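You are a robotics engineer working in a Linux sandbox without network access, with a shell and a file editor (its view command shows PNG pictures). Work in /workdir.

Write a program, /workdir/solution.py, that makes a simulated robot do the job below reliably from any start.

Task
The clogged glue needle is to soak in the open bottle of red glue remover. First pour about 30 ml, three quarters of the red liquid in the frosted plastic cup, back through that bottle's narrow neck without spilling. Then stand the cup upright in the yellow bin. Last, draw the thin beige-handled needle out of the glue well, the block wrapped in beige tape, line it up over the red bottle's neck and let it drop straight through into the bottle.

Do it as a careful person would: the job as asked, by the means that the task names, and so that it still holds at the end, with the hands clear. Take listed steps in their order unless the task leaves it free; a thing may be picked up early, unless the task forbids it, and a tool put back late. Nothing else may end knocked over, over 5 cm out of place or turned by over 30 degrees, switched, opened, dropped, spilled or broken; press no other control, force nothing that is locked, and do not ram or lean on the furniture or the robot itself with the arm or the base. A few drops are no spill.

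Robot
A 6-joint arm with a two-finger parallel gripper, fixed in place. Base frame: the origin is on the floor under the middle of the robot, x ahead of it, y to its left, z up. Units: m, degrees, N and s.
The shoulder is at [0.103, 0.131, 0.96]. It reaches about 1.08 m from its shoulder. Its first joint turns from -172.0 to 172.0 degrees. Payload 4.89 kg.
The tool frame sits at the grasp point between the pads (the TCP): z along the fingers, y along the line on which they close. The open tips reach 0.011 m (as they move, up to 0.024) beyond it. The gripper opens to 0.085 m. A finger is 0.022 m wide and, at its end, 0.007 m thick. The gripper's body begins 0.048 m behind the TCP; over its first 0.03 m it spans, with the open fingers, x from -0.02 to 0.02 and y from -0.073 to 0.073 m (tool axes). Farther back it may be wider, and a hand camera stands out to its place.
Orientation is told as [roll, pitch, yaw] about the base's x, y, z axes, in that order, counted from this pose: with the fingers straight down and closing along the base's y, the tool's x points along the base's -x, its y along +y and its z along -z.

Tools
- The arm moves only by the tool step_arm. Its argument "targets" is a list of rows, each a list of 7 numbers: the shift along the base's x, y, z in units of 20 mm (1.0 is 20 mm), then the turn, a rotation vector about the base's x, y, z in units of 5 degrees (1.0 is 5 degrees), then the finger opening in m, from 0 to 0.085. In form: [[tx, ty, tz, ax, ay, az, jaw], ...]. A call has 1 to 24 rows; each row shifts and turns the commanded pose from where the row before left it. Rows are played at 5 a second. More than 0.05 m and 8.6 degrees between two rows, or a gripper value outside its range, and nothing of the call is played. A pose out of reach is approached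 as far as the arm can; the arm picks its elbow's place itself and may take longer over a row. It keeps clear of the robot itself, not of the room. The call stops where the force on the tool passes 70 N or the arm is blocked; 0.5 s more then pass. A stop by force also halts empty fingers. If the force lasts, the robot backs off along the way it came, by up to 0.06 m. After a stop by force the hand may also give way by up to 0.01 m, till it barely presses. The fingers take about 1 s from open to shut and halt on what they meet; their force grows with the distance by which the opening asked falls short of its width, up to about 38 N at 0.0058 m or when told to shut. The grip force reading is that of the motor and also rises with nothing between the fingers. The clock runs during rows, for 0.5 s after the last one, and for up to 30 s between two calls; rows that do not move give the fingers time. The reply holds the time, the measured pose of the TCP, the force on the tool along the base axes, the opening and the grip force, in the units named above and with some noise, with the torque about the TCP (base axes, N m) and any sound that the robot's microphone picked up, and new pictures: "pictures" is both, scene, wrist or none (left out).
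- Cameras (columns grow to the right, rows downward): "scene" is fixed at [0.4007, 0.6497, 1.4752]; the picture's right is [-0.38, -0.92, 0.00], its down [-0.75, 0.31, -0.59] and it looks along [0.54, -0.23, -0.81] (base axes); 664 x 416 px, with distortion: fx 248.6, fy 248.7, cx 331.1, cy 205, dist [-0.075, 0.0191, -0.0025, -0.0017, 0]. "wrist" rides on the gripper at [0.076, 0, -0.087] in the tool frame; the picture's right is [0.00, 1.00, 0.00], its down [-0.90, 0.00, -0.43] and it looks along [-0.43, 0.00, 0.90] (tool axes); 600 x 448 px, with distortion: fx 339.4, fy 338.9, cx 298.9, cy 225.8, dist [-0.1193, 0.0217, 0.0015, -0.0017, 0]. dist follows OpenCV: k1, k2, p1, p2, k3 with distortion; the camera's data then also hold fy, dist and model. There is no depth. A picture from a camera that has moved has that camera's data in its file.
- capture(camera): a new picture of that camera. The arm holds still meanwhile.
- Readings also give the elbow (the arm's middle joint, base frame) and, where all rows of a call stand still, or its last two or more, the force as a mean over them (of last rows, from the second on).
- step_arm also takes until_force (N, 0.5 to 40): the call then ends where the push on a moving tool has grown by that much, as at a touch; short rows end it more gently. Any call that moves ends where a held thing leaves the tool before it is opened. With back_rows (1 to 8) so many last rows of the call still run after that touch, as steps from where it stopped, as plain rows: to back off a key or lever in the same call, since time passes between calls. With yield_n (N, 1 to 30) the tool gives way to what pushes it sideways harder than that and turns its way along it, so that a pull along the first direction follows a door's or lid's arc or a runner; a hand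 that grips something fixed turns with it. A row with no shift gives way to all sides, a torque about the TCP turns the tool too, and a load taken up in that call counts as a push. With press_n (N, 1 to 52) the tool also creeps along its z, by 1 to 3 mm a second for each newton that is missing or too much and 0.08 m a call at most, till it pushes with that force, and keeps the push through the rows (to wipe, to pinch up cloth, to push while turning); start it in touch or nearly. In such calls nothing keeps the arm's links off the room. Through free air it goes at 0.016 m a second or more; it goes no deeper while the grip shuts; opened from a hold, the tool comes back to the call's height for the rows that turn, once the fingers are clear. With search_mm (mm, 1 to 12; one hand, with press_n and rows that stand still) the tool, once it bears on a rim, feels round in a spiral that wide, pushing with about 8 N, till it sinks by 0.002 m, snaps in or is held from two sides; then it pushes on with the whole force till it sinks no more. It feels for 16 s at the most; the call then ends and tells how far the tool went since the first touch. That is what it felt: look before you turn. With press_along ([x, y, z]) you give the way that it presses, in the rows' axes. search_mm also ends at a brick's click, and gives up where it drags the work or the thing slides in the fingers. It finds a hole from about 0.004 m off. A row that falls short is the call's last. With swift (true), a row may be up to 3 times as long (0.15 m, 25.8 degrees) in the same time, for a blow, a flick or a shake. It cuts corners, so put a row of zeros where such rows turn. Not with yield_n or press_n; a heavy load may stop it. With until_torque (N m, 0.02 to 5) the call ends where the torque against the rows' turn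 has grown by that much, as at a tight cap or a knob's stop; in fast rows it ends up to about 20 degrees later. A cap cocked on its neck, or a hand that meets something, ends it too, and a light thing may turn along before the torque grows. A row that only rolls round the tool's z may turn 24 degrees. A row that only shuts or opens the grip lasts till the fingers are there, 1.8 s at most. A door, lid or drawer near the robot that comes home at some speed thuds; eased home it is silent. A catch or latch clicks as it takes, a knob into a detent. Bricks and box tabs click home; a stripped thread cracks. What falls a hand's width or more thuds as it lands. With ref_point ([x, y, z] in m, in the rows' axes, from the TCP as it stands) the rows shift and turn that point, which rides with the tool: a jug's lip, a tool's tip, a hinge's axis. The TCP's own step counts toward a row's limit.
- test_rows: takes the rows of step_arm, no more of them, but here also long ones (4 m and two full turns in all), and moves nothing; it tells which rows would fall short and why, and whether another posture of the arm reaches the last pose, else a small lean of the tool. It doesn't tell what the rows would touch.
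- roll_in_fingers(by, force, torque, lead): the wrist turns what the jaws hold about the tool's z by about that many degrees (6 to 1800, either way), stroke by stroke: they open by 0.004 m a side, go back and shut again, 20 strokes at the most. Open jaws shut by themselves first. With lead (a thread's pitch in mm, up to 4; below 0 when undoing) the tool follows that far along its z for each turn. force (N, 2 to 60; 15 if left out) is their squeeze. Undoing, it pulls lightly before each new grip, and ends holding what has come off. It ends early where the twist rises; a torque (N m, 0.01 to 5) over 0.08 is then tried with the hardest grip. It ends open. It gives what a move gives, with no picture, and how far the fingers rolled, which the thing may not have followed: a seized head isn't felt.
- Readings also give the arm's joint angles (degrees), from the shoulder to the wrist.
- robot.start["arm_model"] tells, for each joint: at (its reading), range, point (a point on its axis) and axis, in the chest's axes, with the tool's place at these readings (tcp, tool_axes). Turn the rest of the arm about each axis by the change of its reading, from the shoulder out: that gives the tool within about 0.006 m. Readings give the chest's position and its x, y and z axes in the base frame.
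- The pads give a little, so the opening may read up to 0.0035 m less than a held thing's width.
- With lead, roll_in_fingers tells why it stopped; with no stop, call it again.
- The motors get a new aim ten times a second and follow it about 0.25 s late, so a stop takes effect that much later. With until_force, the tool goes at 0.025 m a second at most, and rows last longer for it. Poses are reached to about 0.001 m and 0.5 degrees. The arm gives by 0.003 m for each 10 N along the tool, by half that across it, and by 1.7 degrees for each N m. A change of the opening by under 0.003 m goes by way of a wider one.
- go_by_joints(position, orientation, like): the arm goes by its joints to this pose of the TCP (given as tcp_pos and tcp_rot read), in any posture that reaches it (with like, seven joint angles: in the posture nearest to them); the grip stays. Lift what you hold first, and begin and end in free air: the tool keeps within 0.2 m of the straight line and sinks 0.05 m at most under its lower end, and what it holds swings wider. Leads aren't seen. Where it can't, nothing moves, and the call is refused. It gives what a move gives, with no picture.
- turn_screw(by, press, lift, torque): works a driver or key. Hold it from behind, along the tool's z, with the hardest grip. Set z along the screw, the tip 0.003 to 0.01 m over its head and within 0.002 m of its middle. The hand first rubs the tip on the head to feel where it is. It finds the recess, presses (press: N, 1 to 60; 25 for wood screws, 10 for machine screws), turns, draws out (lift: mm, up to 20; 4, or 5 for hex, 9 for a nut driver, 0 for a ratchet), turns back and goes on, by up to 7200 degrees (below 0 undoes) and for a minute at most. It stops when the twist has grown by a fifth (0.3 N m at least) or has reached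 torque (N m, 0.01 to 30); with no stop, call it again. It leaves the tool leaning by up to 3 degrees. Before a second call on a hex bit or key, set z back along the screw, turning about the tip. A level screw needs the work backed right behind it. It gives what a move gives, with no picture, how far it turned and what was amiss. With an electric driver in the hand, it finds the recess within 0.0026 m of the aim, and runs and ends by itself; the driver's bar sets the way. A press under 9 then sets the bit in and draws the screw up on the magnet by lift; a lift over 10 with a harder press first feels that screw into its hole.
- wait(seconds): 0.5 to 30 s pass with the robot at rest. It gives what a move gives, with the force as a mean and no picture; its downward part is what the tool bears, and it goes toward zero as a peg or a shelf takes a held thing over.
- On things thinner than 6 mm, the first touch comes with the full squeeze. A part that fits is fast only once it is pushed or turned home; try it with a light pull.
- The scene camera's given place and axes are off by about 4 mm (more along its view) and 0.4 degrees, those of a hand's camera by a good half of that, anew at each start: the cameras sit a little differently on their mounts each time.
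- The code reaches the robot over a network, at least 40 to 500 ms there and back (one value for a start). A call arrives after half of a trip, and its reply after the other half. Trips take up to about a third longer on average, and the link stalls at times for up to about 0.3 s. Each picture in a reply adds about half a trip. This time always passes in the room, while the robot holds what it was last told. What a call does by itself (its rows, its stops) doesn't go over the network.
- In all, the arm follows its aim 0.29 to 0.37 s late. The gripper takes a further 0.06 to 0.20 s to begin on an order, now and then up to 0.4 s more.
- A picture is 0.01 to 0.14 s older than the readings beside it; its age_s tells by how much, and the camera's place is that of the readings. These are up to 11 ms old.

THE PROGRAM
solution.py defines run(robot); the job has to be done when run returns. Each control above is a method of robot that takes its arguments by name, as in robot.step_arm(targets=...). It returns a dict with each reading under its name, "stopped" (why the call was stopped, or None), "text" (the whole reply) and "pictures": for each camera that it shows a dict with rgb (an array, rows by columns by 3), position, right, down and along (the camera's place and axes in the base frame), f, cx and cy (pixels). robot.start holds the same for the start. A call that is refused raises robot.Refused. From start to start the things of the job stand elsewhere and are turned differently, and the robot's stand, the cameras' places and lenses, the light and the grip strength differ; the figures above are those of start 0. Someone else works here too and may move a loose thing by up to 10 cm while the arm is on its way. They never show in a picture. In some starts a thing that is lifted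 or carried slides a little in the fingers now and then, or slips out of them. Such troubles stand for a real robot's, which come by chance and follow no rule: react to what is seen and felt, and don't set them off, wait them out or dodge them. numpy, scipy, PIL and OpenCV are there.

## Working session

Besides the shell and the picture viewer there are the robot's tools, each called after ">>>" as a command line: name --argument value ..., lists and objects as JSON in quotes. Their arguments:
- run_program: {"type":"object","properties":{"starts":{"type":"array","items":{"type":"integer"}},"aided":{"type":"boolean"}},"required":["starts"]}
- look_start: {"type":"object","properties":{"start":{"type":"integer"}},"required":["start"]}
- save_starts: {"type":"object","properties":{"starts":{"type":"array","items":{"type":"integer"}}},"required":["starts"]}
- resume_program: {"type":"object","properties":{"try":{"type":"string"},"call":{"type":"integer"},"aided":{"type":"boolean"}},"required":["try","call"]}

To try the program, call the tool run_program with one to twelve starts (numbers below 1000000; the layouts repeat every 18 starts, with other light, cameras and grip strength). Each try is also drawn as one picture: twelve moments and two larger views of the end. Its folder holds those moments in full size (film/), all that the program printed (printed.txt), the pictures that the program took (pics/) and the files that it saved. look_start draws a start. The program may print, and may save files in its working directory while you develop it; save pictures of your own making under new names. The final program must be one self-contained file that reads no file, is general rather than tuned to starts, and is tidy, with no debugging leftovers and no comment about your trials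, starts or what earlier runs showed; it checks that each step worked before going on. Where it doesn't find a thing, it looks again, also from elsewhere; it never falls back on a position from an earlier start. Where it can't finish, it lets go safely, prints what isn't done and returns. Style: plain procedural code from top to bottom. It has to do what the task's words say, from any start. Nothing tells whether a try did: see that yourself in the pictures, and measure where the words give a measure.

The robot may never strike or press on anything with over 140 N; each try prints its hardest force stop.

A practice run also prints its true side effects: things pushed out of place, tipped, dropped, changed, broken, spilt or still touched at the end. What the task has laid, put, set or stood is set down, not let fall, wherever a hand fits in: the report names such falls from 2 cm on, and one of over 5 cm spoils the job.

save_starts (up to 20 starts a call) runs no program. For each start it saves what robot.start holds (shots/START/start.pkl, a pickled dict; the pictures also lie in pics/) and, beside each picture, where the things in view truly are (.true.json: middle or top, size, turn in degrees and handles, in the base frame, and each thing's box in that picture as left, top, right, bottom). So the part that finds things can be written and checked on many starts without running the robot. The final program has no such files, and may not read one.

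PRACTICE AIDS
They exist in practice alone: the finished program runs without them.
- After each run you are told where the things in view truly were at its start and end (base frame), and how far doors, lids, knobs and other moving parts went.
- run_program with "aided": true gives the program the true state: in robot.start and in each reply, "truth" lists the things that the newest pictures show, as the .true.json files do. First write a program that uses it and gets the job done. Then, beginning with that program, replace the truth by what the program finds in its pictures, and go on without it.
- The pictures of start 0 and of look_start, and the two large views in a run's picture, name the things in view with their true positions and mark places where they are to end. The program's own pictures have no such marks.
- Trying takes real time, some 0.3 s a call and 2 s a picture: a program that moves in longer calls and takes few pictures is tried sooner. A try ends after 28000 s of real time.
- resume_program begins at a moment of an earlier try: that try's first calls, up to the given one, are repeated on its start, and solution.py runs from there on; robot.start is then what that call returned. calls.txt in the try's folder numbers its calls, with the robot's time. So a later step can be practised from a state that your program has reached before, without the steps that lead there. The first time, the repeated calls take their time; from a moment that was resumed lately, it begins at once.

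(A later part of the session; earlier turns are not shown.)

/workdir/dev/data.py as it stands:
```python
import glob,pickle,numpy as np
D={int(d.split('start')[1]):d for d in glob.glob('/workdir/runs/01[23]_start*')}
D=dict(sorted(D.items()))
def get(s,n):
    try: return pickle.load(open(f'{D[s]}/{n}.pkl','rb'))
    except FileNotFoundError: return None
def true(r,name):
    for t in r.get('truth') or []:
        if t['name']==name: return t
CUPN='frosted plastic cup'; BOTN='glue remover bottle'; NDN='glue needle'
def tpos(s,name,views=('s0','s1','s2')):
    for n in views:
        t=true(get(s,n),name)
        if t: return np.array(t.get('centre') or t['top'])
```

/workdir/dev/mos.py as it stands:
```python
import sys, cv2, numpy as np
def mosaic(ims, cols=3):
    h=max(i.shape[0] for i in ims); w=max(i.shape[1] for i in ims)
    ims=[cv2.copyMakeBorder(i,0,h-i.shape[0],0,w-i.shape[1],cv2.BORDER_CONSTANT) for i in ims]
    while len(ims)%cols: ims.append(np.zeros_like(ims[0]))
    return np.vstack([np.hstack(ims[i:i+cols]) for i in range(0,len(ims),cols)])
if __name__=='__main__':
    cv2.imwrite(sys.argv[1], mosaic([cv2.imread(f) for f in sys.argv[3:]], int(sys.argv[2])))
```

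```bash
cd /workdir && cat src/50_job.py
```

```text
# Looking round

SPOTTERS = {"cup": (spot_cup, 0.47), "bottle": (spot_bottle, 0.48), "bin": (spot_bin, 0.72),
            "well": (spot_well, 0.7), "glue bottle": (spot_glue_bottle, 0.82)}


def notice(name, views):
    spot, enough = SPOTTERS[name]
    score, place = best_of(map(spot, views))
    if score > enough:
        state["places"][name] = place
    return score > enough


def lookout(bearing, distance):
    return at_height(SHOULDER + level(bearing) * distance, BENCH)


def overview(place):
    return look_at(place, facing(place), 84, 0.52)


def search(name, skip=0):
    """Look over the bench from one place after another, beginning near where the thing was last."""
    places = [lookout(bearing, distance) for distance in (0.9, 0.7, 1.05) for bearing in (58, 32, 80, 10, 45)]
    if name in state["places"]:
        places.sort(key=lambda place: apart(place, state["places"][name]))
    if not any(notice(name, [read_picture(overview(place))]) for place in places[skip:] + places[:skip]):
        raise Unfinished(f"the {name} can't be found")


def survey():
    replies = [overview(lookout(bearing, 0.77)) for bearing in (15, 45, 70)]
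    calibrate(replies)
    views = [read_picture(reply) for reply in replies]
    for name in SPOTTERS:
        if not notice(name, views) and name != "glue bottle":
            search(name)


def close_in(name, take_picture):
    """Look at a thing from close by till it is where it was last seen; search for it if it has gone."""
    for attempt in range(5):
        before = state["places"][name]
        view = read_picture(take_picture())
        notice("glue bottle", [view])
        if not notice(name, [view]):
            search(name, attempt)
        elif apart(before, state["places"][name]) < 0.01:
            return view
    raise Setback(f"the {name} is not seen clearly")


# The cup

def plan_pour(seat):
    neck, lip = state["places"]["bottle"], seat_point(seat, LIP)
    stages = ((DRY_TILT, 0.025), (68, 0.005), (86, LIP_GAP))
    return choose([(1e-4 * abs(heading - facing(neck) + 5),
                    [pose_with(lip, neck + UP * gap, heading, seat[3] + tilt) for tilt, gap in stages])
                   for heading in HEADINGS], 2 * RIM_RADIUS, ["cup", "bottle"])


def fresh_seat():
    """How to hold the cup: with the flattest hand that reaches both the cup and the bottle."""
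    for pitch in (70, 76, 82, 88, 94):
        seat = np.r_[UP * CUP_GRIP @ tool_axes(0, pitch), pitch]
        if plan_pour(seat) and plan_cup_grip(pitch):
            return seat
    raise Unfinished("there is no clear way to take the cup and pour from it")


def plan_cup_grip(pitch):
    grip = at_height(state["places"]["cup"], BENCH + RIM_HEIGHT - CUP_GRIP)
    return choose([(5e-5 * abs(heading - facing(grip)), [(grip + UP * lift, heading, pitch) for lift in (0, 0.1)])
                   for heading in HEADINGS], OPEN, ["cup"])


def hover_over_cup(height):
    grip, heading, pitch = plan_cup_grip(fresh_seat()[3])
    return travel(grip + UP * height, heading, pitch, picture=True, rest=2)


def blend(old, new, noise):
    """Take a real change at once, and average one that may be noise."""
    return new if np.any(np.abs(new - old) > noise) else old + 0.4 * (new - old)


def track_cup(view):
    score, seat = fit_held_cup(view, state["seat"])
    if score < 0.25:
        raise Setback("the cup is not seen in the fingers")
    state["seat"] = blend(state["seat"], seat, [0.002, 0.002, 0.002, 1.8])


def pick_up_cup():
    set_jaw(OPEN)
    notice("bottle", [close_in("cup", lambda: hover_over_cup(0.14))])
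    close_in("cup", lambda: hover_over_cup(0.06))
    seat = fresh_seat()
    grip, heading, pitch = plan_cup_grip(seat[3])
    travel(grip + UP * 0.04, heading, pitch)
    if move(grip, speed=0.04, touch=5)["stopped"]:
        raise Setback("the fingers met something on the way to the cup")
    state.update(held="cup", seat=seat)
    state["places"]["free spot"] = at_height(grip, BENCH)
    set_jaw(CUP_JAW)
    track_cup(read_picture(move(grip + UP * 0.015, speed=0.03, picture=True, rest=2)))
    rise()


def set_cup_down(floor):
    """Lower the cup, upright, till it stands on this spot; then let go and rise."""
    foot = -UP * RIM_HEIGHT
    for height in (0.04, 0.012):
        seat = state["seat"]
        reply = move(floor + UP * height, pitch=seat[3], point=seat_point(seat, foot), speed=0.06, picture=True, touch=8)
        if reply["stopped"]:
            raise Setback("something is in the cup's way down")
        track_cup(read_picture(reply))
    seat = state["seat"]
    move(floor + UP * 0.007, pitch=seat[3], point=seat_point(seat, foot), speed=0.03, spin=10)
    if not move(floor - UP * 0.01, point=seat_point(seat, foot), speed=0.01, touch=3)["stopped"]:
        raise Setback("the cup met nothing to stand on")
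    state["held"] = None
    set_jaw(OPEN)
    rise()


def look_at_bottle():
    neck = state["places"]["bottle"]
    return look_at(neck, facing(neck) - 5, min(state["seat"][3] + 35, 115), 0.22)


def track_neck(view):
    """Check that the neck is still there. Its distance shows only from well above."""
    score, neck = fit_bottle(view, state["places"]["bottle"], 0.003)
    if score < 0.33:
        raise Setback("the bottle's neck is not where it was")
    if view["place"][2] - neck[2] > 0.4 * apart(view["place"], neck):
        state["places"]["bottle"] = blend(state["places"]["bottle"], neck, 0.003)


def hold_lip(tilt, lift=0.0, spin=12, rest=2, **options):
    """Tilt the cup about its lip, over the neck, with its wall just clear of it; then see where both are."""
    sag = (NECK_RADIUS + LIP_AHEAD) * (1 / np.tan(np.radians(tilt)) - (CUP_MOUTH - CUP_FLOOR) / CUP_DEPTH)
    aim = state["places"]["bottle"] + level(state["heading"]) * LIP_AHEAD + UP * (LIP_GAP + sag + lift)
    seat = state["seat"]
    view = read_picture(move(aim, pitch=seat[3] + tilt, point=seat_point(seat, LIP),
                             speed=0.05, spin=spin, rest=rest, picture=True, **options))
    track_cup(view)
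    track_neck(view)
    return view


def volume_poured():
    """By how much the bottle has filled, read with the cup tilted too little to pour."""
    readings = [read_level(hold_lip(DRY_TILT + more, 0.002), state["places"]["bottle"]) for more in (2, 5)]
    heights = [height for score, height in readings if score > 0.4]
    if not heights or np.ptp(heights) > 0.002:
        raise Setback("the level in the bottle is not seen clearly")
    return (np.mean(heights) - state.setdefault("first level", np.mean(heights))) * BOTTLE_ML_PER_METRE


def tilt_pouring(volume):
    """The tilt at which this much has run out of the cup."""
    return brentq(lambda tilt: CUP_FILL - cup_volume(tilt, LIP_HEAD) - volume, 20, 89)


def tip_cup(first_tilt, last_tilt):
    """Tilt slowly, so that the stream stays narrow; then back, and let the last drop fall."""
    hold_lip(first_tilt, spin=3)
    for tilt in np.linspace(first_tilt, last_tilt, int((last_tilt - first_tilt) / 1.2) + 2)[1:]:
        hold_lip(tilt, spin=POUR_RATE, rest=0, steady=True)
    hold_lip(last_tilt, rest=4)
    hold_lip(last_tilt - 11, rest=3)


def back_off_cup():
    """Stop any flow, then lift the lip clear and right the cup."""
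    seat = state["seat"]
    lip = seat_point(seat, LIP)
    for tilt, lift in ((DRY_TILT, 0.002), (DRY_TILT - 10, 0.05), (10, 0.06)):
        if state["pitch"] > seat[3] + tilt + 1:
            move(state["tcp"] + state["axes"] @ lip + UP * lift, pitch=seat[3] + tilt, point=lip,
                 speed=0.08, spin=20, rest=0)


def pour():
    if not state["held"]:
        pick_up_cup()
    track_cup(close_in("bottle", look_at_bottle))
    plan = plan_pour(state["seat"])
    if not plan:
        put_cup_back()
        raise Setback("the bottle can't be reached with this grip")
    seat = state["seat"]
    move(state["places"]["bottle"] + UP * 0.08, plan[1], seat[3] + DRY_TILT - 8, seat_point(seat, LIP),
         speed=0.08, spin=20, rest=0)
    hold_lip(DRY_TILT, 0.012)
    poured, last_tilt = volume_poured(), tilt_pouring(TO_POUR)
    while poured < 0.9 * TO_POUR and last_tilt < 85:
        tip_cup(tilt_pouring(poured) - 3, last_tilt)
        poured = volume_poured()
        last_tilt += np.clip(0.4 * (TO_POUR - poured), 0, 2)
    back_off_cup()
    print(f"About {poured:.0f} ml have gone into the bottle.")
    if abs(poured - TO_POUR) > 0.2 * TO_POUR:
        print(f"Not done as asked: it should have been {TO_POUR} ml.")


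def put_cup_back():
    plan = plan_cup_grip(state["seat"][3])
    if not plan:
        raise Unfinished("the cup's old place can't be reached")
    grip, heading, pitch = plan
    travel(at_height(grip, CARRY), heading, pitch)
    set_cup_down(at_height(grip, BENCH))


def plan_bin():
    """A spot on the bin's floor, and a heading that leaves the hand most room between the walls."""
    pose, seat = state["places"]["bin"], state["seat"]
    options = []
    for heading in (pose[2] + 90) % 15 + np.arange(0, 500, 15):
        for along, across in np.mgrid[-0.04:0.041:0.02, -0.016:0.017:0.008].reshape(2, -1).T:
            rim = at_height(in_bin(pose, np.array([along, across, 0])), BIN_FLOOR + RIM_HEIGHT)
            cost = 0.05 * abs(along) + 0.3 * abs(across) + 2e-5 * abs(heading - facing(pose))
            options.append((cost, [pose_with(seat[:3], rim + UP * lift, heading, seat[3]) for lift in (0, 0.14)]))
    plan = choose(options, OPEN, ["cup"])
    if not plan:
        raise Unfinished("the hand can't reach into the bin")
    tcp, heading, pitch = plan
    return heading, at_height(tcp + tool_axes(heading, pitch) @ seat[:3], BIN_FLOOR)


def hover_over_bin():
    heading, floor = plan_bin()
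    seat = state["seat"]
    return travel(at_height(floor, CARRY + CUP_GRIP), heading, seat[3], seat[:3], picture=True, rest=2)


def cup_stands_in_bin():
    pose = state["places"]["bin"]
    offset = state["places"]["cup"] - pose
    return abs(offset @ level(pose[2])) < BIN_LENGTH / 2 and abs(offset @ level(pose[2] + 90)) < BIN_WIDTH / 2


def bin_the_cup():
    if state["held"]:
        track_cup(close_in("bin", hover_over_bin))
        hover_over_bin()
        set_cup_down(plan_bin()[1])
    middle = at_height(state["places"]["bin"], BIN_FLOOR)
    if not notice("cup", [read_picture(play([], picture=True))]):
        if not notice("cup", [read_picture(look_at(middle, facing(middle), 76, 0.33))]):
            search("cup")
    if not cup_stands_in_bin():
        pick_up_cup()
        raise Setback("the cup is not in the bin")


# The needle

def views_round(place, distance, pitch=100, swing=60):
    return [read_picture(look_at(place, facing(place) - 5 + turn, pitch, distance)) for turn in (-swing, swing, 0)]


def stands_in(name, needle):
    middle, way = needle
    mouth = state["places"][name] - middle
    return way[2] < -0.8 and mouth @ way > 0.005 and np.linalg.norm(np.cross(mouth, way)) < 0.011


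def likeliest_needle(views):
    """The needle in the well, caught in the neck, or lying about with handle and shaft plain to see; or None."""
    finds = []
    for score, needle in spot_needles(views):
        shaft = needle_scores(views, needle[:1], needle[1:])[1][0]
        loose = score > 0.55 and shaft > 0.33 and needle[0, 2] < WELL_MOUTH
        lodged = score > 0.25 and (stands_in("well", needle) or stands_in("bottle", needle))
        if loose or lodged:
            finds.append((score + 0.3 * lodged, needle))
    return best_of(finds)[1]


def find_needle():
    places = state["places"]
    if apart(places.get("needle", places["well"]), places["well"]) < 0.03:
        close_in("well", lambda: look_at(places["well"], facing(places["well"]), 90, 0.3))
        places["needle"] = places["well"]
        needle = likeliest_needle(views_round(places["well"] + UP * 0.02, 0.22, pitch=118, swing=75))
        if needle is not None and stands_in("well", needle):
            return needle
    last = at_height(places["needle"], WELL_MOUTH)
    for place in [last, *(last + 0.13 * spokes(4))]:
        needle = likeliest_needle(views_round(place, 0.29))
        if needle is not None:
            return needle
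    raise Unfinished("the needle can't be found")


def plan_needle_grip(needle):
    """Close across the handle: deep in the fingers at the well, elsewhere with their very ends."""
    middle, way = needle
    holders = [name for name in ("well", "bottle") if stands_in(name, needle)]
    options = []
    for heading in HEADINGS:
        askew = abs(way @ level(heading + 90))
        slope = np.degrees(np.arctan2(-way[2], way @ level(heading)))
        best = slope + np.clip(90 - slope, 30, 84)
        spent = sum(abs(heading - old) < 15 for place, old in state["tried"] if apart(place, middle) < 0.01)
        for pitch in [best] if holders else [best, 80, 85, 90, 95, 100, 110]:
            bite = [0.003, 0, 0.004] if "well" in holders else [np.clip((pitch - 90) / 2500, -0.004, 0.007), 0, 0.016]
            if askew < 0.72 and 55 < pitch < 130:
                cost = 0.06 * askew + 0.001 * min(abs(pitch - best), 25) + 0.01 * spent
                options.append((cost, [pose_with(np.array(bite), middle, heading, pitch)]))
    plan = choose(options, NARROW_JAW, ["well", *holders], least_gap=-0.006)
    if not plan:
        raise Unfinished("the hand can't get at the needle")
    return plan


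def pick_up_needle():
    set_jaw(OPEN)
    needle = find_needle()
    middle, way = needle
    grip, heading, pitch = plan_needle_grip(needle)
    state["places"]["needle"] = middle
    state["tried"].append((middle, heading))
    across, in_well = level(heading + 90), stands_in("well", needle)
    out, state["jaw"] = (-way, NEEDLE_JAW) if in_well else (UP, NARROW_JAW + 0.025 * abs(way @ across))
    view = read_picture(travel(grip + out * 0.035, heading, pitch, picture=True, rest=2))
    shifts = np.linspace(-0.004, 0.004, 33)[:, None] * across
    handle, shaft = needle_scores([view], middle + shifts, np.tile(way, (len(shifts), 1)))
    if handle.max() + shaft.max() < 0.38:
        raise Setback("the needle is not in front of the fingers")
    if move(grip + shifts[handle.argmax()], speed=0.02, touch=3, rest=2)["stopped"] and in_well:
        move(state["tcp"] + UP * 0.001)
    tip = (middle + way * (NEEDLE_LENGTH - HANDLE_LENGTH / 2) - state["tcp"]) @ state["axes"]
    forward, _, along = way @ state["axes"]
    state["held"] = "needle"
    state["seat"] = state["first seat"] = np.array([tip[0], 0, tip[2], 90 + np.degrees(np.arctan2(forward, along))])
    set_jaw(0.0)
    move(state["tcp"] + out * 0.06, speed=0.03)
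    rise()


def lay_needle_down():
    """Lay the needle where the cup stood, turned so that the hand can take it up well."""
    spot, seat = state["places"]["free spot"], state["seat"]
    options = []
    for heading in HEADINGS:
        tcp = spot - level(heading) * (NEEDLE_LENGTH - HANDLE_LENGTH) / 2 + UP * 0.018
        for about in [0] if seat[3] > 90 else [-180, 180]:
            options.append((0, [(tcp, heading + about, (seat[3] - 90) % 180), (tcp, heading, 80)]))
    plan = choose(options, NEEDLE_JAW, ["well"])
    if not plan:
        raise Unfinished("there is no room to lay the needle down")
    tcp, heading, pitch = plan
    travel(tcp + UP * 0.05, heading, pitch)
    if move(tcp, speed=0.02, touch=3)["stopped"]:
        move(state["tcp"] + UP * 0.001)
    state["held"] = None
    state["places"]["needle"] = spot
    set_jaw(NARROW_JAW)
    rise()


def plan_drop():
    """Hang the needle plumb, or nearly so where the wrist would come too low."""
    neck, seat = state["places"]["bottle"], state["seat"]
    return 100 < seat[3] < 195 and choose(
        [(1e-4 * abs(heading - facing(neck) + 5),
          [pose_with(seat[:3], neck + UP * gap, heading, min(seat[3], STEEPEST_DROP)) for gap in (-NEEDLE_DIP, 0.02)])
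         for heading in HEADINGS], NEEDLE_JAW, ["bottle"])


def aim_needle(gap, **options):
    """Point the needle at the middle of the neck, with its tip this far short of it."""
    seat = state["seat"]
    reply = move(state["places"]["bottle"], pitch=min(seat[3], STEEPEST_DROP), point=seat_point(seat, -UP * gap),
                 spin=10, rest=2, picture=True, **options)
    if reply["stopped"]:
        raise Setback("the needle's tip met the bottle")
    return read_picture(reply)


def track_needle(view):
    """Note how the needle sits in the fingers; tells whether it is seen to sit as it did before."""
    before = state["seat"]
    score, seat = fit_held_needle(view, state["first seat"])
    if score < 0.25:
        return False
    state["seat"] = seat
    return np.linalg.norm((seat - before)[:3]) < 0.0025


def line_up_needle():
    """Bring the needle's tip to a little over the neck, with both in sight."""
    track_needle(close_in("bottle", look_at_bottle))
    plan = plan_drop()
    if not plan:
        lay_needle_down()
        raise Setback("the needle can't be held over the bottle with this grip")
    _, heading, pitch = plan
    travel(state["places"]["bottle"] + UP * 0.06, heading, pitch, state["seat"][:3])
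    for gap in (0.035, 0.025, 0.025, 0.045, 0.03, 0.03):
        view = aim_needle(gap, speed=0.06)
        if pitch < 150:
            track_neck(view)
        if track_needle(view) and gap <= 0.03:
            return
    raise Setback("the needle is not seen in the fingers")


def drop_the_needle():
    if not state["held"]:
        pick_up_needle()
    line_up_needle()
    neck = state["places"]["needle"] = state["places"]["bottle"]
    dip = NEEDLE_DIP + 0.0007 * max(state["seat"][3] - STEEPEST_DROP, 0)
    for _ in range(2):
        if track_needle(aim_needle(-dip, speed=0.02, touch=2.5)):
            break
    state["held"] = None
    set_jaw(NEEDLE_JAW)
    if set_jaw(0.0)["gripper_width"] > 0.002:
        state["held"] = "needle"
        raise Setback("the needle clings to a finger")
    rise()
    set_jaw(OPEN)
    if likeliest_needle(views_round(at_height(neck, BENCH), 0.34)) is not None:
        raise Setback("the needle is not down in the bottle")


# The whole job

def get_clear():
    if state["held"] == "cup":
        back_off_cup()
    rise()


def persist(step):
    for _ in range(12):
        try:
            get_clear()
            return step()
        except Setback as setback:
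            print(f"Trying again: {setback}.")
    raise Unfinished("it failed each time")


def let_go():
    """Put down whatever is held, where the cup was taken from."""
    if state["held"] == "cup":
        put_cup_back()
    if state["held"] == "needle":
        lay_needle_down()


def run(robot):
    state.clear()
    state.update(robot=robot, jaw=OPEN, held=None, mount=ORIGIN, places={}, tried=[])
    note_pose(robot.start)
    steps = {"find the things": survey, "pour the remover into its bottle": pour,
             "stand the cup in the bin": bin_the_cup, "drop the needle into the bottle": drop_the_needle}
    try:
        for name in list(steps):
            persist(steps[name])
            del steps[name]
        print("All steps were carried out.")
    except (Unfinished, robot.Refused) as trouble:
        print(f"Stopped: {trouble}. Not done: {'; '.join(steps)}.")
        try:
            persist(let_go)
        except (Unfinished, robot.Refused) as trouble:
            print(f"The {state['held']} could not be put down: {trouble}.")
```

```bash
cd /workdir && ls runs/025_start2 | head -20; cat runs/025_start2/log.txt | cut -c1-200 | head -230; cat dev/rec.py; cat dev/lib.py
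```

```text
calls.txt
film
film.png
log.txt
p001.pkl
p002.pkl
p003.pkl
p004.pkl
p005.pkl
p006.pkl
p007.pkl
p008.pkl
p009.pkl
p010.pkl
p011.pkl
p012.pkl
p013.pkl
p014.pkl
p015.pkl
p016.pkl
p1 call 1 t4.6 survey/overview h195 p87.0 w0.0852
p2 call 2 t9.7 survey/overview h225 p87.0 w0.0852
p3 call 3 t14.1 survey/overview h250 p87.0 w0.0852
      spot_cup 0.35 [0.6892 0.5718 0.8352]
      spot_cup 0.67 [0.4221 0.7585 0.834 ]
      spot_cup 0.67 [0.4216 0.7592 0.8344]
      spot_bottle 0.24 [ 0.7026 -0.0029  0.8825]
      spot_bottle 0.72 [0.3292 0.5819 0.8827]
      spot_bottle 0.73 [0.3287 0.583  0.8829]
      spot_bin 0.96 [  0.7753   0.1594 202.1632]
      spot_bin 0.45 [0.7734 0.1843 4.2798]
      spot_bin 0.00 None
      spot_well 0.86 [0.5113 0.5153 0.789 ]
      spot_well 0.96 [0.512  0.5172 0.789 ]
      spot_well 0.78 [0.5116 0.5177 0.789 ]
p4 call 6 t24.4 close_in/hover_over_cup h185 p70.0 w0.0852
      spot_cup 0.62 [0.4204 0.7583 0.835 ]
      spot_bottle 0.56 [0.3277 0.5822 0.8832]
p5 call 10 t35.9 close_in/hover_over_cup h300 p70.0 w0.0852
      spot_cup 0.66 [0.4208 0.7593 0.8347]
p6 call 17 t56.5 pour/pick_up_cup h185 p70.0 w0.0668
      fit_held_cup 0.60 [ 0.0062 -0.0001 -0.0145 68.6601] tilt 1.3 lip [ -71.5 -169.2  -37.8]
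  call 18 60.2  crack [0.4137, 0.7427, 0.9904] [0.3, -0.5, 0.1]
p7 call 19 t65.7 close_in/look_at_bottle h240 p103.7 w0.0654
      spot_bottle 0.74 [0.3279 0.5817 0.8835]
      fit_held_cup 0.61 [ 0.0063  0.0001 -0.0139 70.1737] tilt 33.4 lip [ 44.   -0.4 121.6]
p8 call 21 t71.7 pour/hold_lip h240 p127.3 w0.0654
      fit_held_cup 0.61 [ 0.0066 -0.0001 -0.015  70.0319] tilt 57.3 lip [ 1.6  0.4 22.1]
      neck 0.65 [0.3279 0.5823 0.883 ]
p9 call 22 t73.7 volume_poured/hold_lip h240 p129.6 w0.0654
      fit_held_cup 0.57 [ 0.0066 -0.     -0.015  70.0136] tilt 59.6 lip [ 2.2  1.  11.4]
      neck 0.60 [0.3279 0.5825 0.8829]
      read_level 0.92 0.8298156312625251
p10 call 23 t75.8 volume_poured/hold_lip h240 p132.7 w0.0654
      fit_held_cup 0.49 [ 0.0066 -0.0002 -0.0148 69.8847] tilt 62.7 lip [1.  0.9 9.6]
      neck 0.58 [0.3281 0.583  0.8827]
      read_level 0.93 0.8297194388777556
      volume_poured 0.0
p11 call 24 t80.0 tip_cup/hold_lip h240 p137.4 w0.0654
      fit_held_cup 0.39 [ 0.0067 -0.     -0.0151 70.7053] tilt 66.9 lip [1.8 0.9 5.9]
      neck 0.56 [0.3282 0.5831 0.8825]
p12 call 25 t83.7 tip_cup/hold_lip h240 p139.0 w0.0654
      fit_held_cup 0.49 [ 0.0066 -0.0001 -0.015  70.7102] tilt 68.4 lip [ 0.7 -0.1  6.1]
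      neck 0.55 [0.3282 0.5829 0.8826]
p13 call 26 t87.3 tip_cup/hold_lip h240 p140.4 w0.0654
      fit_held_cup 0.48 [ 0.0066 -0.     -0.015  70.8047] tilt 69.4 lip [2.1 0.3 5.4]
      neck 0.55 [0.328  0.5832 0.8826]
p14 call 27 t90.8 tip_cup/hold_lip h240 p141.7 w0.0654
      fit_held_cup 0.51 [ 0.0066 -0.     -0.015  70.8058] tilt 70.9 lip [1.5 0.2 6.1]
      neck 0.54 [0.3279 0.5827 0.8827]
p15 call 28 t94.2 tip_cup/hold_lip h240 p143.0 w0.0654
      fit_held_cup 0.53 [ 0.0067 -0.     -0.0151 70.7599] tilt 72.0 lip [0.5 1.5 5.1]
      neck 0.54 [0.3286 0.5831 0.8826]
p16 call 29 t97.6 tip_cup/hold_lip h240 p144.2 w0.0654
      fit_held_cup 0.57 [ 0.0068 -0.     -0.0152 70.8051] tilt 73.7 lip [0.3 0.3 4. ]
      neck 0.53 [0.3284 0.5833 0.8826]
p17 call 30 t100.9 tip_cup/hold_lip h240 p145.5 w0.0654
      fit_held_cup 0.58 [ 0.007   0.0001 -0.0153 70.7771] tilt 74.7 lip [1.2 0.4 4.5]
      neck 0.53 [0.3287 0.5833 0.8824]
p18 call 31 t104.1 tip_cup/hold_lip h240 p146.7 w0.0654
      fit_held_cup 0.58 [ 0.007   0.0001 -0.0153 70.7029] tilt 75.7 lip [0.9 0.  4.4]
      neck 0.55 [0.3282 0.5834 0.8824]
p19 call 32 t107.2 tip_cup/hold_lip h240 p147.8 w0.0654
      fit_held_cup 0.57 [ 0.0069  0.0001 -0.0154 71.4158] tilt 76.8 lip [1.4 0.9 3.8]
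      neck 0.49 [0.3297 0.5851 0.8816]
p20 call 33 t111.0 tip_cup/hold_lip h240 p149.3 w0.0654
      fit_held_cup 0.58 [ 0.0071  0.     -0.0152 70.6523] tilt 78.6 lip [0.4 0.6 2.9]
      neck 0.49 [0.3297 0.5856 0.8814]
p21 call 34 t113.9 tip_cup/hold_lip h240 p150.3 w0.0654
      fit_held_cup 0.58 [ 0.0071  0.     -0.0152 70.7377] tilt 79.4 lip [ 0.6 -0.4  3.2]
      neck 0.45 [0.3281 0.5832 0.8826]
p22 call 35 t117.1 tip_cup/hold_lip h240 p151.5 w0.0654
      fit_held_cup 0.58 [ 0.007   0.0001 -0.0154 71.4504] tilt 79.9 lip [1.4 0.2 3.5]
      neck 0.50 [0.3291 0.5844 0.8821]
p23 call 36 t119.2 tip_cup/hold_lip h240 p151.7 w0.0654
      fit_held_cup 0.58 [ 0.0072  0.0001 -0.0152 70.6911] tilt 81.1 lip [0.5 0.2 3. ]
      neck 0.49 [0.3297 0.5859 0.8818]
p24 call 37 t122.6 tip_cup/hold_lip h240 p140.6 w0.0654
      fit_held_cup 0.46 [ 0.007   0.0001 -0.0154 71.6116] tilt 68.9 lip [1.  0.1 6.2]
      neck 0.62 [0.3279 0.5829 0.8828]
p25 call 38 t125.5 volume_poured/hold_lip h240 p131.2 w0.0654
      fit_held_cup 0.49 [ 0.0066 -0.0001 -0.0147 70.441 ] tilt 60.8 lip [-0.2  0.6  9.4]
      neck 0.69 [0.328  0.583  0.8826]
      read_level 0.63 0.8467454909819639
p26 call 39 t127.5 volume_poured/hold_lip h240 p133.9 w0.0654
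      fit_held_cup 0.42 [ 0.0067 -0.0001 -0.0148 70.4646] tilt 63.6 lip [0.7 0.2 9.5]
      neck 0.67 [0.3278 0.5826 0.8826]
      read_level 0.65 0.8468416833667335
      volume_poured 27.752464929859656
p27 call 44 t146.5 close_in/hover_over_bin h112 p70.7 w0.064
      spot_bin 0.90 [  0.775    0.1597 201.7722]
      fit_held_cup 0.72 [ 0.0117  0.     -0.0246 70.4819] tilt 0.3 lip [-522.9 -255.7  136.7]
p28 call 45 t148.9 bin_the_cup/hover_over_bin h112 p70.5 w0.064
p29 call 46 t156.1 bin_the_cup/set_cup_down h112 p70.5 w0.064
      fit_held_cup 0.68 [ 0.0119  0.0002 -0.0254 69.2655] tilt 1.2 lip [-521.8 -259.7   -4. ]
p30 call 47 t158.7 bin_the_cup/set_cup_down h112 p70.0 w0.064
      fit_held_cup 0.67 [ 0.012   0.0002 -0.0255 69.3212] tilt 0.7 lip [-522.5 -259.5  -30.7]
  call 49 162.8 stopped in row 8: the force on the tool changed by as much a None [0.7767, 0.1576, 0.8128] [0.1, 0.0, -0.3]
p31 call 52 t170.2 _run_code/bin_the_cup h112 p69.7 w0.0852
      spot_cup 0.75 [0.7752 0.1605 0.8337]
p32 call 55 t179.9 find_needle/close_in h229 p90.0 w0.0852
      spot_well 0.95 [0.5107 0.5168 0.789 ]
p33 call 57 t186.6 find_needle/views_round h149 p118.0 w0.0852
p34 call 61 t198.8 find_needle/views_round h299 p118.0 w0.0852
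p35 call 64 t206.9 find_needle/views_round h224 p118.0 w0.0852
      spot_needles 0.83[0.515 0.525 0.809] 0.83[0.515 0.525 0.808] 0.39[0.657 0.523 0.754] 0.39[0.657 0.523 0.755]
      likeliest_needle [ 0.5155  0.5254  0.8086 -0.1055 -0.2421 -0.9645]
p36 call 67 t216.3 drop_the_needle/pick_up_needle h245 p104.7 w0.0195
p37 call 72 t234.4 close_in/look_at_bottle h240 p115.0 w0.0034
      spot_bottle 0.77 [0.3288 0.583  0.8816]
      fit_held_needle 1.02 [  0.0309   0.       0.0525 119.6703]
p38 call 74 t238.7 line_up_needle/aim_needle h240 p119.7 w0.0034
      neck 0.76 [0.3283 0.583  0.8822]
      fit_held_needle 0.98 [  0.0309   0.       0.0525 119.614 ]
p39 call 75 t240.6 line_up_needle/aim_needle h240 p119.6 w0.0034
      neck 0.76 [0.3283 0.5827 0.8824]
      fit_held_needle 0.98 [  0.0308   0.       0.0526 119.7439]
p40 call 76 t244.9 drop_the_needle/aim_needle h240 p119.7 w0.0034
      fit_held_needle 0.86 [  0.031    0.       0.0525 119.7982]
p41 call 82 t261.6 drop_the_needle/views_round h180 p100.0 w0.0847
p42 call 84 t269.1 drop_the_needle/views_round h300 p100.0 w0.0847
p43 call 85 t273.2 drop_the_needle/views_round h240 p100.0 w0.0847
      spot_needles 0.50[0.292 0.488 0.893] 0.37[0.28  0.469 0.901] 0.34[0.258 0.5   0.831] 0.21[0.22  0.512 0.777]
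      likeliest_needle None


# ---- development recorder (not part of the final program)
import pickle as _pk, traceback as _tb
np.set_printoptions(precision=4, suppress=True, linewidth=220)
_log = open('log.txt', 'w')
_n = [0]
def _say(*a): print(*a, file=_log, flush=True)
_play = play
def play(poses, **k):
    robot = state['robot']
    return _play(poses, **k)
class _Robot:
    def __init__(s, r): s.r = r; s.start = r.start; s.Refused = r.Refused; s.calls = 0
    def step_arm(s, **k):
        r = s.r.step_arm(**k); s.calls += 1; s.last = r
        if r['stopped'] or r.get('heard'): _say('  call', s.calls, r['clock'], (r['stopped'] or '')[:60], r.get('heard'), r['tcp_pos'], r['force'])
        if r['pictures']:
            _n[0] += 1
            st = {a: b for a, b in state.items() if a not in ('robot', 'first views')}
            who = [f.name for f in _tb.extract_stack() if f.name not in ('play', 'move', 'travel', 'step_arm', 'run', 'persist', 'f', '<module>', '<lambda>', '<listcomp>', 'look_at', 'main')][-2:]
            _pk.dump(dict(r, state=st, who=who), open(f'p{_n[0]:03d}.pkl', 'wb'))
            _say(f"p{_n[0]} call {s.calls} t{r['clock']} {'/'.join(who)} h{state['heading']:.0f} p{state['pitch']:.1f} w{r['gripper_width']}")
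        return r
def _wrap(name, show):
    g = globals()[name]
    def f(*a, **k):
        out = g(*a, **k); _say('     ', name, show(out, *a)); return out
    globals()[name] = f
_fmt = lambda o, *a: f'{o[0]:.2f} {o[1]}'
for _k, (_f, _t) in list(SPOTTERS.items()):
    if _k != 'glue bottle':
        _wrap(_f.__name__, _fmt); SPOTTERS[_k] = (globals()[_f.__name__], _t)
_wrap('fit_held_cup', lambda o, v, s: f"{o[0]:.2f} {o[1]} tilt {tilt_in(v, o[1]):.1f} lip {((seen_at(v, o[1], LIP) - state['places']['bottle']) @ np.array([level(state['heading']), level(state['heading'] + 90), UP]).T * 1000).round(1)}")
_wrap('fit_held_needle', _fmt); _wrap('read_level', _fmt); _wrap('volume_poured', lambda o, *a: o)
_wrap('spot_needles', lambda o, *a: ' '.join(f'{q:.2f}{n[0].round(3)}' for q, n in sorted(o, key=lambda f: -f[0])[:4]))
_wrap('likeliest_needle', lambda o, *a: None if o is None else o.ravel())
_fb = fit_bottle
def fit_bottle(v, n, s):
    o = _fb(v, n, s)
    if s < 0.005: _say('      neck', _fmt(o))
    return o
_run = run
def run(robot):
    _run(_Robot(robot))
import glob,sys,time,pickle
sys.path.insert(0,'/workdir/dev')
for f in sorted(glob.glob('/workdir/src/*.py')): exec(compile(open(f).read(),f,'exec'))
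from data import *
from mos import mosaic
np.set_printoptions(precision=4, suppress=True, linewidth=200)
state.update(mount=np.zeros(3),white=np.ones(3)*200,held=None)
def crop(im,cx,cy,h,s):
    return cv2.resize(cv2.getRectSubPix(im,(2*h,2*h),(cx-.5,cy-.5)),None,fx=s,fy=s,interpolation=cv2.INTER_CUBIC)
def bgr(r): return np.ascontiguousarray(r['pictures']['wrist']['rgb'][...,::-1])
def over(r,pix,c=None,h=75,s=4,text=''):
    cx,cy=np.round(np.vstack(pix).mean(0)) if c is None else np.round(c)
    im=crop(bgr(r),cx,cy,h,s)
    for p,col in zip(pix,[(0,255,0),(255,0,0),(0,255,255),(255,0,255),(255,255,0)]*3):
        for u in ((p-[cx-h,cy-h]+.5)*s-.5).reshape(-1,2): cv2.circle(im,tuple(int(round(x)) for x in u),1,col,-1)
    cv2.putText(im,str(text),(5,20),0,0.6,(255,0,0),2)
    return im
def white(s):
    im=np.vstack([get(s,n)['pictures']['wrist']['rgb'][::4,::4].reshape(-1,3) for n in ('s0','s1','s2')]).astype(float)
    m=im.min(1); return np.median(im[(m>np.percentile(m,60))&(im.max(1)<250)],0)
def setup(s):
    state.update(mount=np.zeros(3),held=None); calibrate([get(s,n) for n in ('s0','s1','s2')])
def pic(run,s,n):
    r=pickle.load(open(glob.glob(f'/workdir/runs/{run:03d}_start{s}/p{n:03d}.pkl')[0],'rb')); state.update(r['state']); return r
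def label(im,t):
    cv2.putText(im,str(t),(5,20),0,.7,(0,200,0),2); return im
def save(ims,cols): cv2.imwrite('/workdir/pics/m.png',mosaic(ims,cols))
def level_of(r,guess):
    v=read_picture(r); q,neck=fit_bottle(v,state['places']['bottle'],0.003)
    neck=v['place']+(neck-v['place'])*(NECK_TOP-v['place'][2])/(neck-v['place'])[2]
    away=heading_of(neck-v['place']); zs=np.arange(0.815,0.862,0.0001); out=[]
    for a,lay,sg in ((away,'red',-1),(away+180,'grey',1)):
        prof=probe(v,lay,np.array([at_height(neck,z) for z in zs]),0.0228*arc(a-60,a+60,60))
        d=np.median(sg*gaussian_filter1d(prof,6,axis=0,order=1),1); d[np.abs(zs-guess)>0.006]=-1; out.append(zs[d.argmax()])
    return v,neck,np.array(out)
```

```bash
cd /workdir && cat src/40_find.py src/42_needle.py src/45_held.py; cat dev/x5.py
```

```text
# Finding things on the bench. Each spot_ function gives (score, place) for one picture.

NOTHING = (0.0, None)


def best_of(finds):
    return max(finds, key=lambda find: find[0], default=NOTHING)


def red_patches(view, z):
    """Middles of the red patches that have about a vessel's width, taken to lie at height z."""
    mask = ((view["red"] > 0.07) & (view["grey"] > 0.15)).astype(np.uint8)
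    depth = cv2.distanceTransform(cv2.morphologyEx(mask, cv2.MORPH_CLOSE, np.ones((7, 7))), cv2.DIST_L2, 5)
    depth *= view["free"]
    for _ in range(12):
        _, size, _, pixel = cv2.minMaxLoc(depth)
        cv2.circle(depth, pixel, int(size) + 2, 0, -1)
        place = on_plane(view, pixel, z)[0]
        if 0.009 < size * np.linalg.norm(place - view["place"]) / view["f"] < 0.05 and apart(place, SHOULDER) < 1.25:
            yield place


def fit_standing_cup(view, rim, spread):
    ring = spokes(48)

    def model(p):
        middle, pool = np.array([p[0], p[1], p[2]]), np.array([p[0], p[1], p[2] - p[3]])
        return (band_edges(view, middle + RIM_RADIUS * ring, RIM_THICKNESS, middle)
                + [(pool + cup_radius(p[3]) * ring, "red", -1, pool)])

    found, scores = fit_edges(view, model, [*rim, 0.072], [spread, spread, 0.001, 0.004])
    return min(scores[:2].mean(), scores[2]), found[:3]


def spot_cup(view):
    return best_of(fit_standing_cup(view, at_height(place, BENCH + RIM_HEIGHT), 0.008)
                   for place in red_patches(view, BENCH + 0.012))


def neck_edges(view, neck):
    away = heading_of(neck - view["place"])
    far = arc(away - 85, away + 85, 20)
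    top = neck - UP * COLLAR_DROP
    under = top - UP * COLLAR_THICKNESS
    return [(neck + NECK_RADIUS * far, "pale", 1, neck), (top + COLLAR_RADIUS * far, "pale", 0, top),
            (top - NECK_RADIUS * far, "red", -1, top), (under + NECK_RADIUS * far, "pale", 0, under),
            (under - COLLAR_RADIUS * far, "red", 1, under)]


def fit_bottle(view, neck, spread):
    away = heading_of(neck - view["place"])
    wall = np.linspace(-0.12, -0.04, 16)[:, None] * UP

    def model(p):
        sides = [(p + wall + side * BOTTLE_RADIUS * level(away + 90), "pale", 0, p + wall) for side in (-1, 1)]
        return neck_edges(view, p) + (sides if spread > 0.003 else [])

    found, scores = fit_edges(view, model, neck, [spread, spread, 0.001])
    return np.sqrt(scores[:5].mean() * scores[[2, 4]].mean()), found


def spot_bottle(view):
    return best_of(fit_bottle(view, at_height(place, NECK_TOP), 0.01)
                   for place in red_patches(view, BENCH + 0.08))


def read_level(view, neck):
    """The height of the liquid in the bottle, from the far edge of its surface."""
    away = heading_of(neck - view["place"])
    middles = np.linspace(at_height(neck, BENCH + 0.06), at_height(neck, NECK_TOP - 0.025), 500)
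    redness = probe(view, "red", middles, POOL_RADIUS * arc(away - 70, away + 70, 40))
    fall = np.tanh(-gaussian_filter1d(redness, 6, axis=0, order=1) / 0.004).mean(1)
    return fall.max(), middles[fall.argmax(), 2]


def marked_places(view, mask, z, stride):
    """Where the marked pixels would lie at height z, as far as that is near the robot."""
    pixels = np.argwhere((mask & (view["free"] > 0))[::stride, ::stride])[:, ::-1] * stride
    places = on_plane(view, pixels, z) if len(pixels) else np.zeros((0, 3))
    return places[apart(places.T, SHOULDER) < 1.25]


def peak(scores, places):
    if not len(places) or scores.max() <= 0:
        return NOTHING
    top = (scores > 0.8 * scores.max()) & (apart(places.T, places[scores.argmax()]) < 0.012)
    return float(scores.max()), places[top].mean(0)


def spot_glue_bottle(view):
    """The clear bottle is only in the way: an even white cap over a grey body."""
    neutral = np.hypot(view["red"], view["yellow"]) < 0.07
    bright = cv2.blur(view["grey"], (7, 7)) > cv2.blur(view["grey"], (41, 41)) + 0.04
    places = marked_places(view, neutral & bright, GLUE_TOP, 2)
    cap = probe(view, "grey", places, np.vstack([0.01 * spokes(10), 0.005 * spokes(4)])).min(1)
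    body = np.vstack([0.021 * spokes(12) - UP * drop for drop in (0.045, 0.08, 0.115)])
    shade = probe(view, "grey", places, body) / np.maximum(cap[:, None], 0.8)
    greyish = (shade > 0.3) & (shade < 0.85) & (np.abs(probe(view, "yellow", places, body)) < 0.07)
    greyish &= probe(view, "red", places, body) < 0.03
    edge = np.clip((cap[:, None] - probe(view, "grey", places, 0.018 * spokes(16))) / 0.08, 0, 1)
    return peak(greyish.mean(1) * edge.mean(1) * (cap > 0.8), places)


def spot_well(view):
    """The well's mouth is a dark hole in a grey ring, with beige tape all round."""
    mask = (view["grey"] < 0.5) & (view["yellow"] < 0.12) & (cv2.blur(view["yellow"], (41, 41)) > 0.08)
    places = marked_places(view, mask, WELL_MOUTH, 1)
    hole = probe(view, "grey", places, 0.002 * spokes(6)).max(1)
    ring = np.minimum(probe(view, "grey", places, 0.0058 * spokes(12)), 0.6).mean(1)
    bare = np.clip((0.16 - probe(view, "yellow", places, 0.005 * spokes(12))) / 0.06, 0, 1).mean(1)
    top = 0.019 * spokes(16) - UP * 0.015
    tape = np.clip(probe(view, "yellow", places, top) / 0.12, 0, 1) * (probe(view, "grey", places, top) > 0.4)
    return peak(np.clip((ring - hole) / 0.3, 0, 1) * bare * tape.mean(1) ** 3, places)


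def spot_bin(view):
    """Match the bin's outline to the deep yellow in the picture; its outer walls may look pale."""
    mask = ((view["yellow"] > 0.33) & (view["grey"] > 0.12)).astype(np.uint8)
    mask = cv2.morphologyEx(cv2.morphologyEx(mask, cv2.MORPH_CLOSE, np.ones((3, 3))), cv2.MORPH_OPEN, np.ones((7, 7)))
    places = marked_places(view, mask > 0, BENCH + BIN_HEIGHT * 0.8, 4)
    if len(places) < 150:
        return NOTHING
    free = view["free"][::2, ::2] > 0
    yellow = (mask[::2, ::2] > 0) & free
    across = np.linspace(-0.5, 0.5, 5)
    parts = [np.stack(np.meshgrid(*spans), -1).reshape(-1, 3) * [BIN_LENGTH, BIN_WIDTH, BIN_HEIGHT] for spans in (
        (across, across, [1]), (across, across, [0, 0.55]), ([-0.5], across, [0, 1]),
        (across, [-0.5, -0.45], [0, 1]), (across, [0.45, 0.5], [0, 1]))]

    def mismatch(pose):
        opening, whole = np.zeros((2, *free.shape), np.uint8)
        for part in parts:
            cv2.fillConvexPoly(opening if part is parts[0] else whole, outline(view, in_bin(pose, part)), 1, shift=1)
        return 1 - np.count_nonzero(whole & yellow) / np.count_nonzero(opening & whole & free | yellow)

    def settle(pose, size):
        simplex = pose + size * np.vstack([ORIGIN, np.diag([0.03, 0.03, 20])])
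        return minimize(mismatch, pose, method="Nelder-Mead", options={"initial_simplex": simplex, "maxfev": 80}).x

    poses = sorted((settle(at_height(np.median(places, 0), heading), 1) for heading in range(0, 360, 45)), key=mismatch)
    pose = min((settle(settle(pose, -0.5), 0.2) for pose in poses[:3]), key=mismatch)
    in_view = sample(view["free"], project(view, in_bin(pose, parts[0]))).mean()
    return (1 - mismatch(pose)) * np.interp(in_view, [0, 0.4, 1], [0, 0.9, 1]), pose


def needle_scores(views, middles, ways):
    """How much each line (the handle's middle, the way to the tip) looks like a beige handle, and like a shaft."""
    half = HANDLE_LENGTH / 2
    stations = np.r_[-half - 0.003, np.linspace(0.002 - half, half - 0.003, 8), half + 0.002,
                     np.linspace(half + 0.002, NEEDLE_LENGTH - half, 20)]
    points = middles[:, None] + stations[:, None] * ways[:, None]
    handle, shaft = [], []
    for view in views:
        aside = unit(np.cross(ways, middles - view["place"]))[:, None]
        yellow = np.array([sample(view["yellow"], project(view, points[:, :10] + aside * shift))
                           for shift in (-0.0035, -0.001, 0.001, 0.0035)])
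        ridge = np.tanh((yellow[[1, 2]] - yellow[[0, 3]]).min(0)[:, 1:-1] / 0.2).mean(1)
        ends = np.tanh((yellow[1:3, :, [1, -2]] - yellow[1:3, :, [0, -1]]) / 0.15).mean(0).min(1)
        left, middle, right = (sample(view["grey"], project(view, points[:, 10:] + aside * shift))
                               for shift in (-0.0015, 0, 0.0015))
        line = np.tanh((np.minimum(left, right) - middle) / 0.03) * (np.abs(left - right) < 0.1)
        seen = sample(view["free"], project(view, middles))
        handle.append(seen * (0.6 * ridge + 0.4 * ends))
        shaft.append(seen * np.maximum(line, -0.3).mean(1))
    return np.mean(handle, 0), np.median(shaft, 0)


def fit_needle(views, place):
    random = np.random.default_rng(0)
    lines = np.hstack([place + 0.003 * random.normal(size=(3000, 3)), unit(random.normal(size=(3000, 3)))])
    for turn in range(24):
        lines[:, 3:] = unit(lines[:, 3:])
        handle, shaft = needle_scores(views, lines[:, :3], lines[:, 3:])
        end, tip = lines[:, 2] + np.outer([0, NEEDLE_LENGTH], lines[:, 5]) - lines[:, 5] * HANDLE_LENGTH / 2
        supported = (tip < WELL_MOUTH) | (end > NECK_TOP) & (lines[:, 5] < -0.8)
        at_rest = supported & (np.minimum(end, tip) > BENCH - 0.005) & (lines[:, 5] < 0.5)
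        scores = (handle + 0.5 * shaft) * at_rest
        elite = lines[np.argsort(-scores)[:20]]
        bred = np.tile(elite, (30, 1)) + random.normal(size=(600, 6)) * np.repeat([0.0015, 0.15], 3) * 0.88 ** turn
        bred[::3, 3:] *= -1
        lines = np.vstack([elite, bred])
    return scores.max(), elite[0].reshape(2, 3)


def spot_needles(views):
    """Everything in these pictures that is like the needle, as (score, [the handle's middle, way to the tip])."""
    disc = cv2.getStructuringElement(cv2.MORPH_ELLIPSE, (15, 15))
    slim = [cv2.morphologyEx(cv2.blur(view["yellow"], (3, 3)), cv2.MORPH_TOPHAT, disc) for view in views]
    places = np.vstack([marked_places(view, layer > 0.12, z, 2) for view, layer in zip(views, slim)
                        for z in [*np.arange(BENCH + 0.002, BENCH + 0.08, 0.002), NECK_TOP + HANDLE_LENGTH / 2]])
    support = np.mean([np.minimum(sample(layer * view["free"], project(view, places)), 0.3)
                       for view, layer in zip(views, slim)], 0)
    finds = []
    while len(finds) < 8 and support.max(initial=0) > 0.1:
        place = places[support.argmax()]
        finds.append(fit_needle(views, place))
        support[np.linalg.norm(places - place, axis=1) < 0.015] = 0
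    return finds


# Things in the hand. A seat is a point of the thing in the tool's axes and the pitch that stands it upright:
# (x, y, z, pitch). The point is the middle of the cup's rim, or the needle's tip.

def seat_point(seat, offsets):
    """Points of the held thing in the tool's axes, from their offsets with the thing upright."""
    return seat[:3] + offsets @ tool_axes(0, seat[3])


def seen_at(view, seat, offsets):
    return view["tcp"] + seat_point(seat, offsets) @ view["tool"].T


def tilt_in(view, seat):
    return (np.degrees(np.arctan2(-view["tool"][2, 2], view["tool"][2, 0])) - seat[3] + 180) % 360 - 180


def fit_held_cup(view, seat):
    """Fit the squeezed rim, with the pool while the cup is upright and with its foot once it is tilted."""
    squeeze = [1, min(0.162 + 11.3 * view["width"], 1), 1]
    oval = RIM_RADIUS * spokes(72) * squeeze
    upright = abs(tilt_in(view, seat)) < 20

    def model(p):
        edges = band_edges(view, seen_at(view, p, oval), RIM_THICKNESS, seen_at(view, p, ORIGIN))
        if upright:
            pool = seen_at(view, p, -UP * p[4])
            return edges + [(pool + cup_radius(p[4]) * spokes(60), "red", -1, pool)]
        foot = seen_at(view, p, FOOT_RADIUS * arc(100, 260, 36) * squeeze - UP * CUP_DEPTH)
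        return edges + band_edges(view, foot, 0.001, seen_at(view, p, -UP * CUP_DEPTH))

    found, scores = fit_edges(view, model, [*seat, 0.073], [0.003, 0.001, 0.004, 4, 0.004], view["frame"])
    return min(scores[:2].mean(), scores[2:].mean()), found[:4]


def needle_marks(view, seat, stations):
    """How much each station along the needle's line looks like its tip, its handle's start and its handle's end."""
    pixels = project(view, seen_at(view, seat, stations[:, None] * UP))
    thin = sum(cv2.morphologyEx(view[layer], cv2.MORPH_BLACKHAT, np.ones((1, 9))) for layer in ("grey", "red"))
    thin = np.tanh(sample(cv2.dilate(thin, np.ones((1, 11))), pixels) / 0.15)
    shaft = np.mean([np.interp(stations + ahead, stations, thin) for ahead in np.linspace(0.001, 0.018, 18)], 0)
    blue = np.log(sample(cv2.blur(view["pale"] * (1 - view["yellow"]), (5, 1)), pixels) + 0.05)
    tip, change = gaussian_filter1d([thin, blue], 6, order=1) * 20
    change = np.tanh(change) / 2 + np.tanh(change / 4)
    return np.maximum([tip * shaft, -change, change], 0)


def fit_held_needle(view, seat):
    """Of the slides and turns from this seat that put the needle's marks in place, take the least."""
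    stations = np.arange(-0.045, 0.09, 0.0001)
    marks = needle_marks(view, seat, stations)
    lens = tool_axes(0, seat[3]) @ (LENS - seat[:3])

    def matches(across, along, turn):
        aside = across + np.multiply.outer(NEEDLE_MARKS - NEEDLE_MARKS[1], -np.radians(turn))
        heights = along + np.multiply.outer(NEEDLE_MARKS, np.cos(np.radians(turn)))
        seen = lens[2] + (heights - lens[2]) * lens[0] / (lens[0] - aside)
        return [np.interp(station, stations, mark) for station, mark in zip(seen, marks)]

    def cost(slide):
        return 0.06 * ((slide[0] / 0.004) ** 2 + (slide[1] / 0.02) ** 2 + (slide[2] / 3) ** 2) - sum(matches(*slide))

    slides = np.mgrid[-0.012:0.0121:0.001, -0.034:0.012:0.0002, -9:9.1:1.5].reshape(3, -1)
    simplex = slides[:, cost(slides).argmin()] + np.vstack([ORIGIN, np.diag([0.001, 0.0005, 1])])
    across, along, turn = minimize(cost, simplex[0], method="Nelder-Mead", options={"initial_simplex": simplex}).x
    shift = np.array([across + NEEDLE_MARKS[1] * np.radians(turn), 0, along])
    return min(matches(across, along, turn)), np.r_[seat_point(seat, shift), seat[3] + turn]
import os
_s = int(os.getcwd().split('start')[-1])
LIP_HEAD = -0.001 if _s % 2 else LIP_HEAD
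_off = [{0: (180, 7.5), 1: (180, 8), 2: (0, 7.5), 3: (90, 8), 4: (-90, 7.5), 5: (180, 7), 20: (0, 8), 7: (135, 8)}[_s]]
_sj = set_jaw
def set_jaw(opening, **k):
    if opening == NEEDLE_JAW and _off:
        a, d = _off.pop(); move(state["tcp"] + level(state["heading"] + a) * d / 1000, speed=0.01, rest=2)
    return _sj(opening, **k)
```

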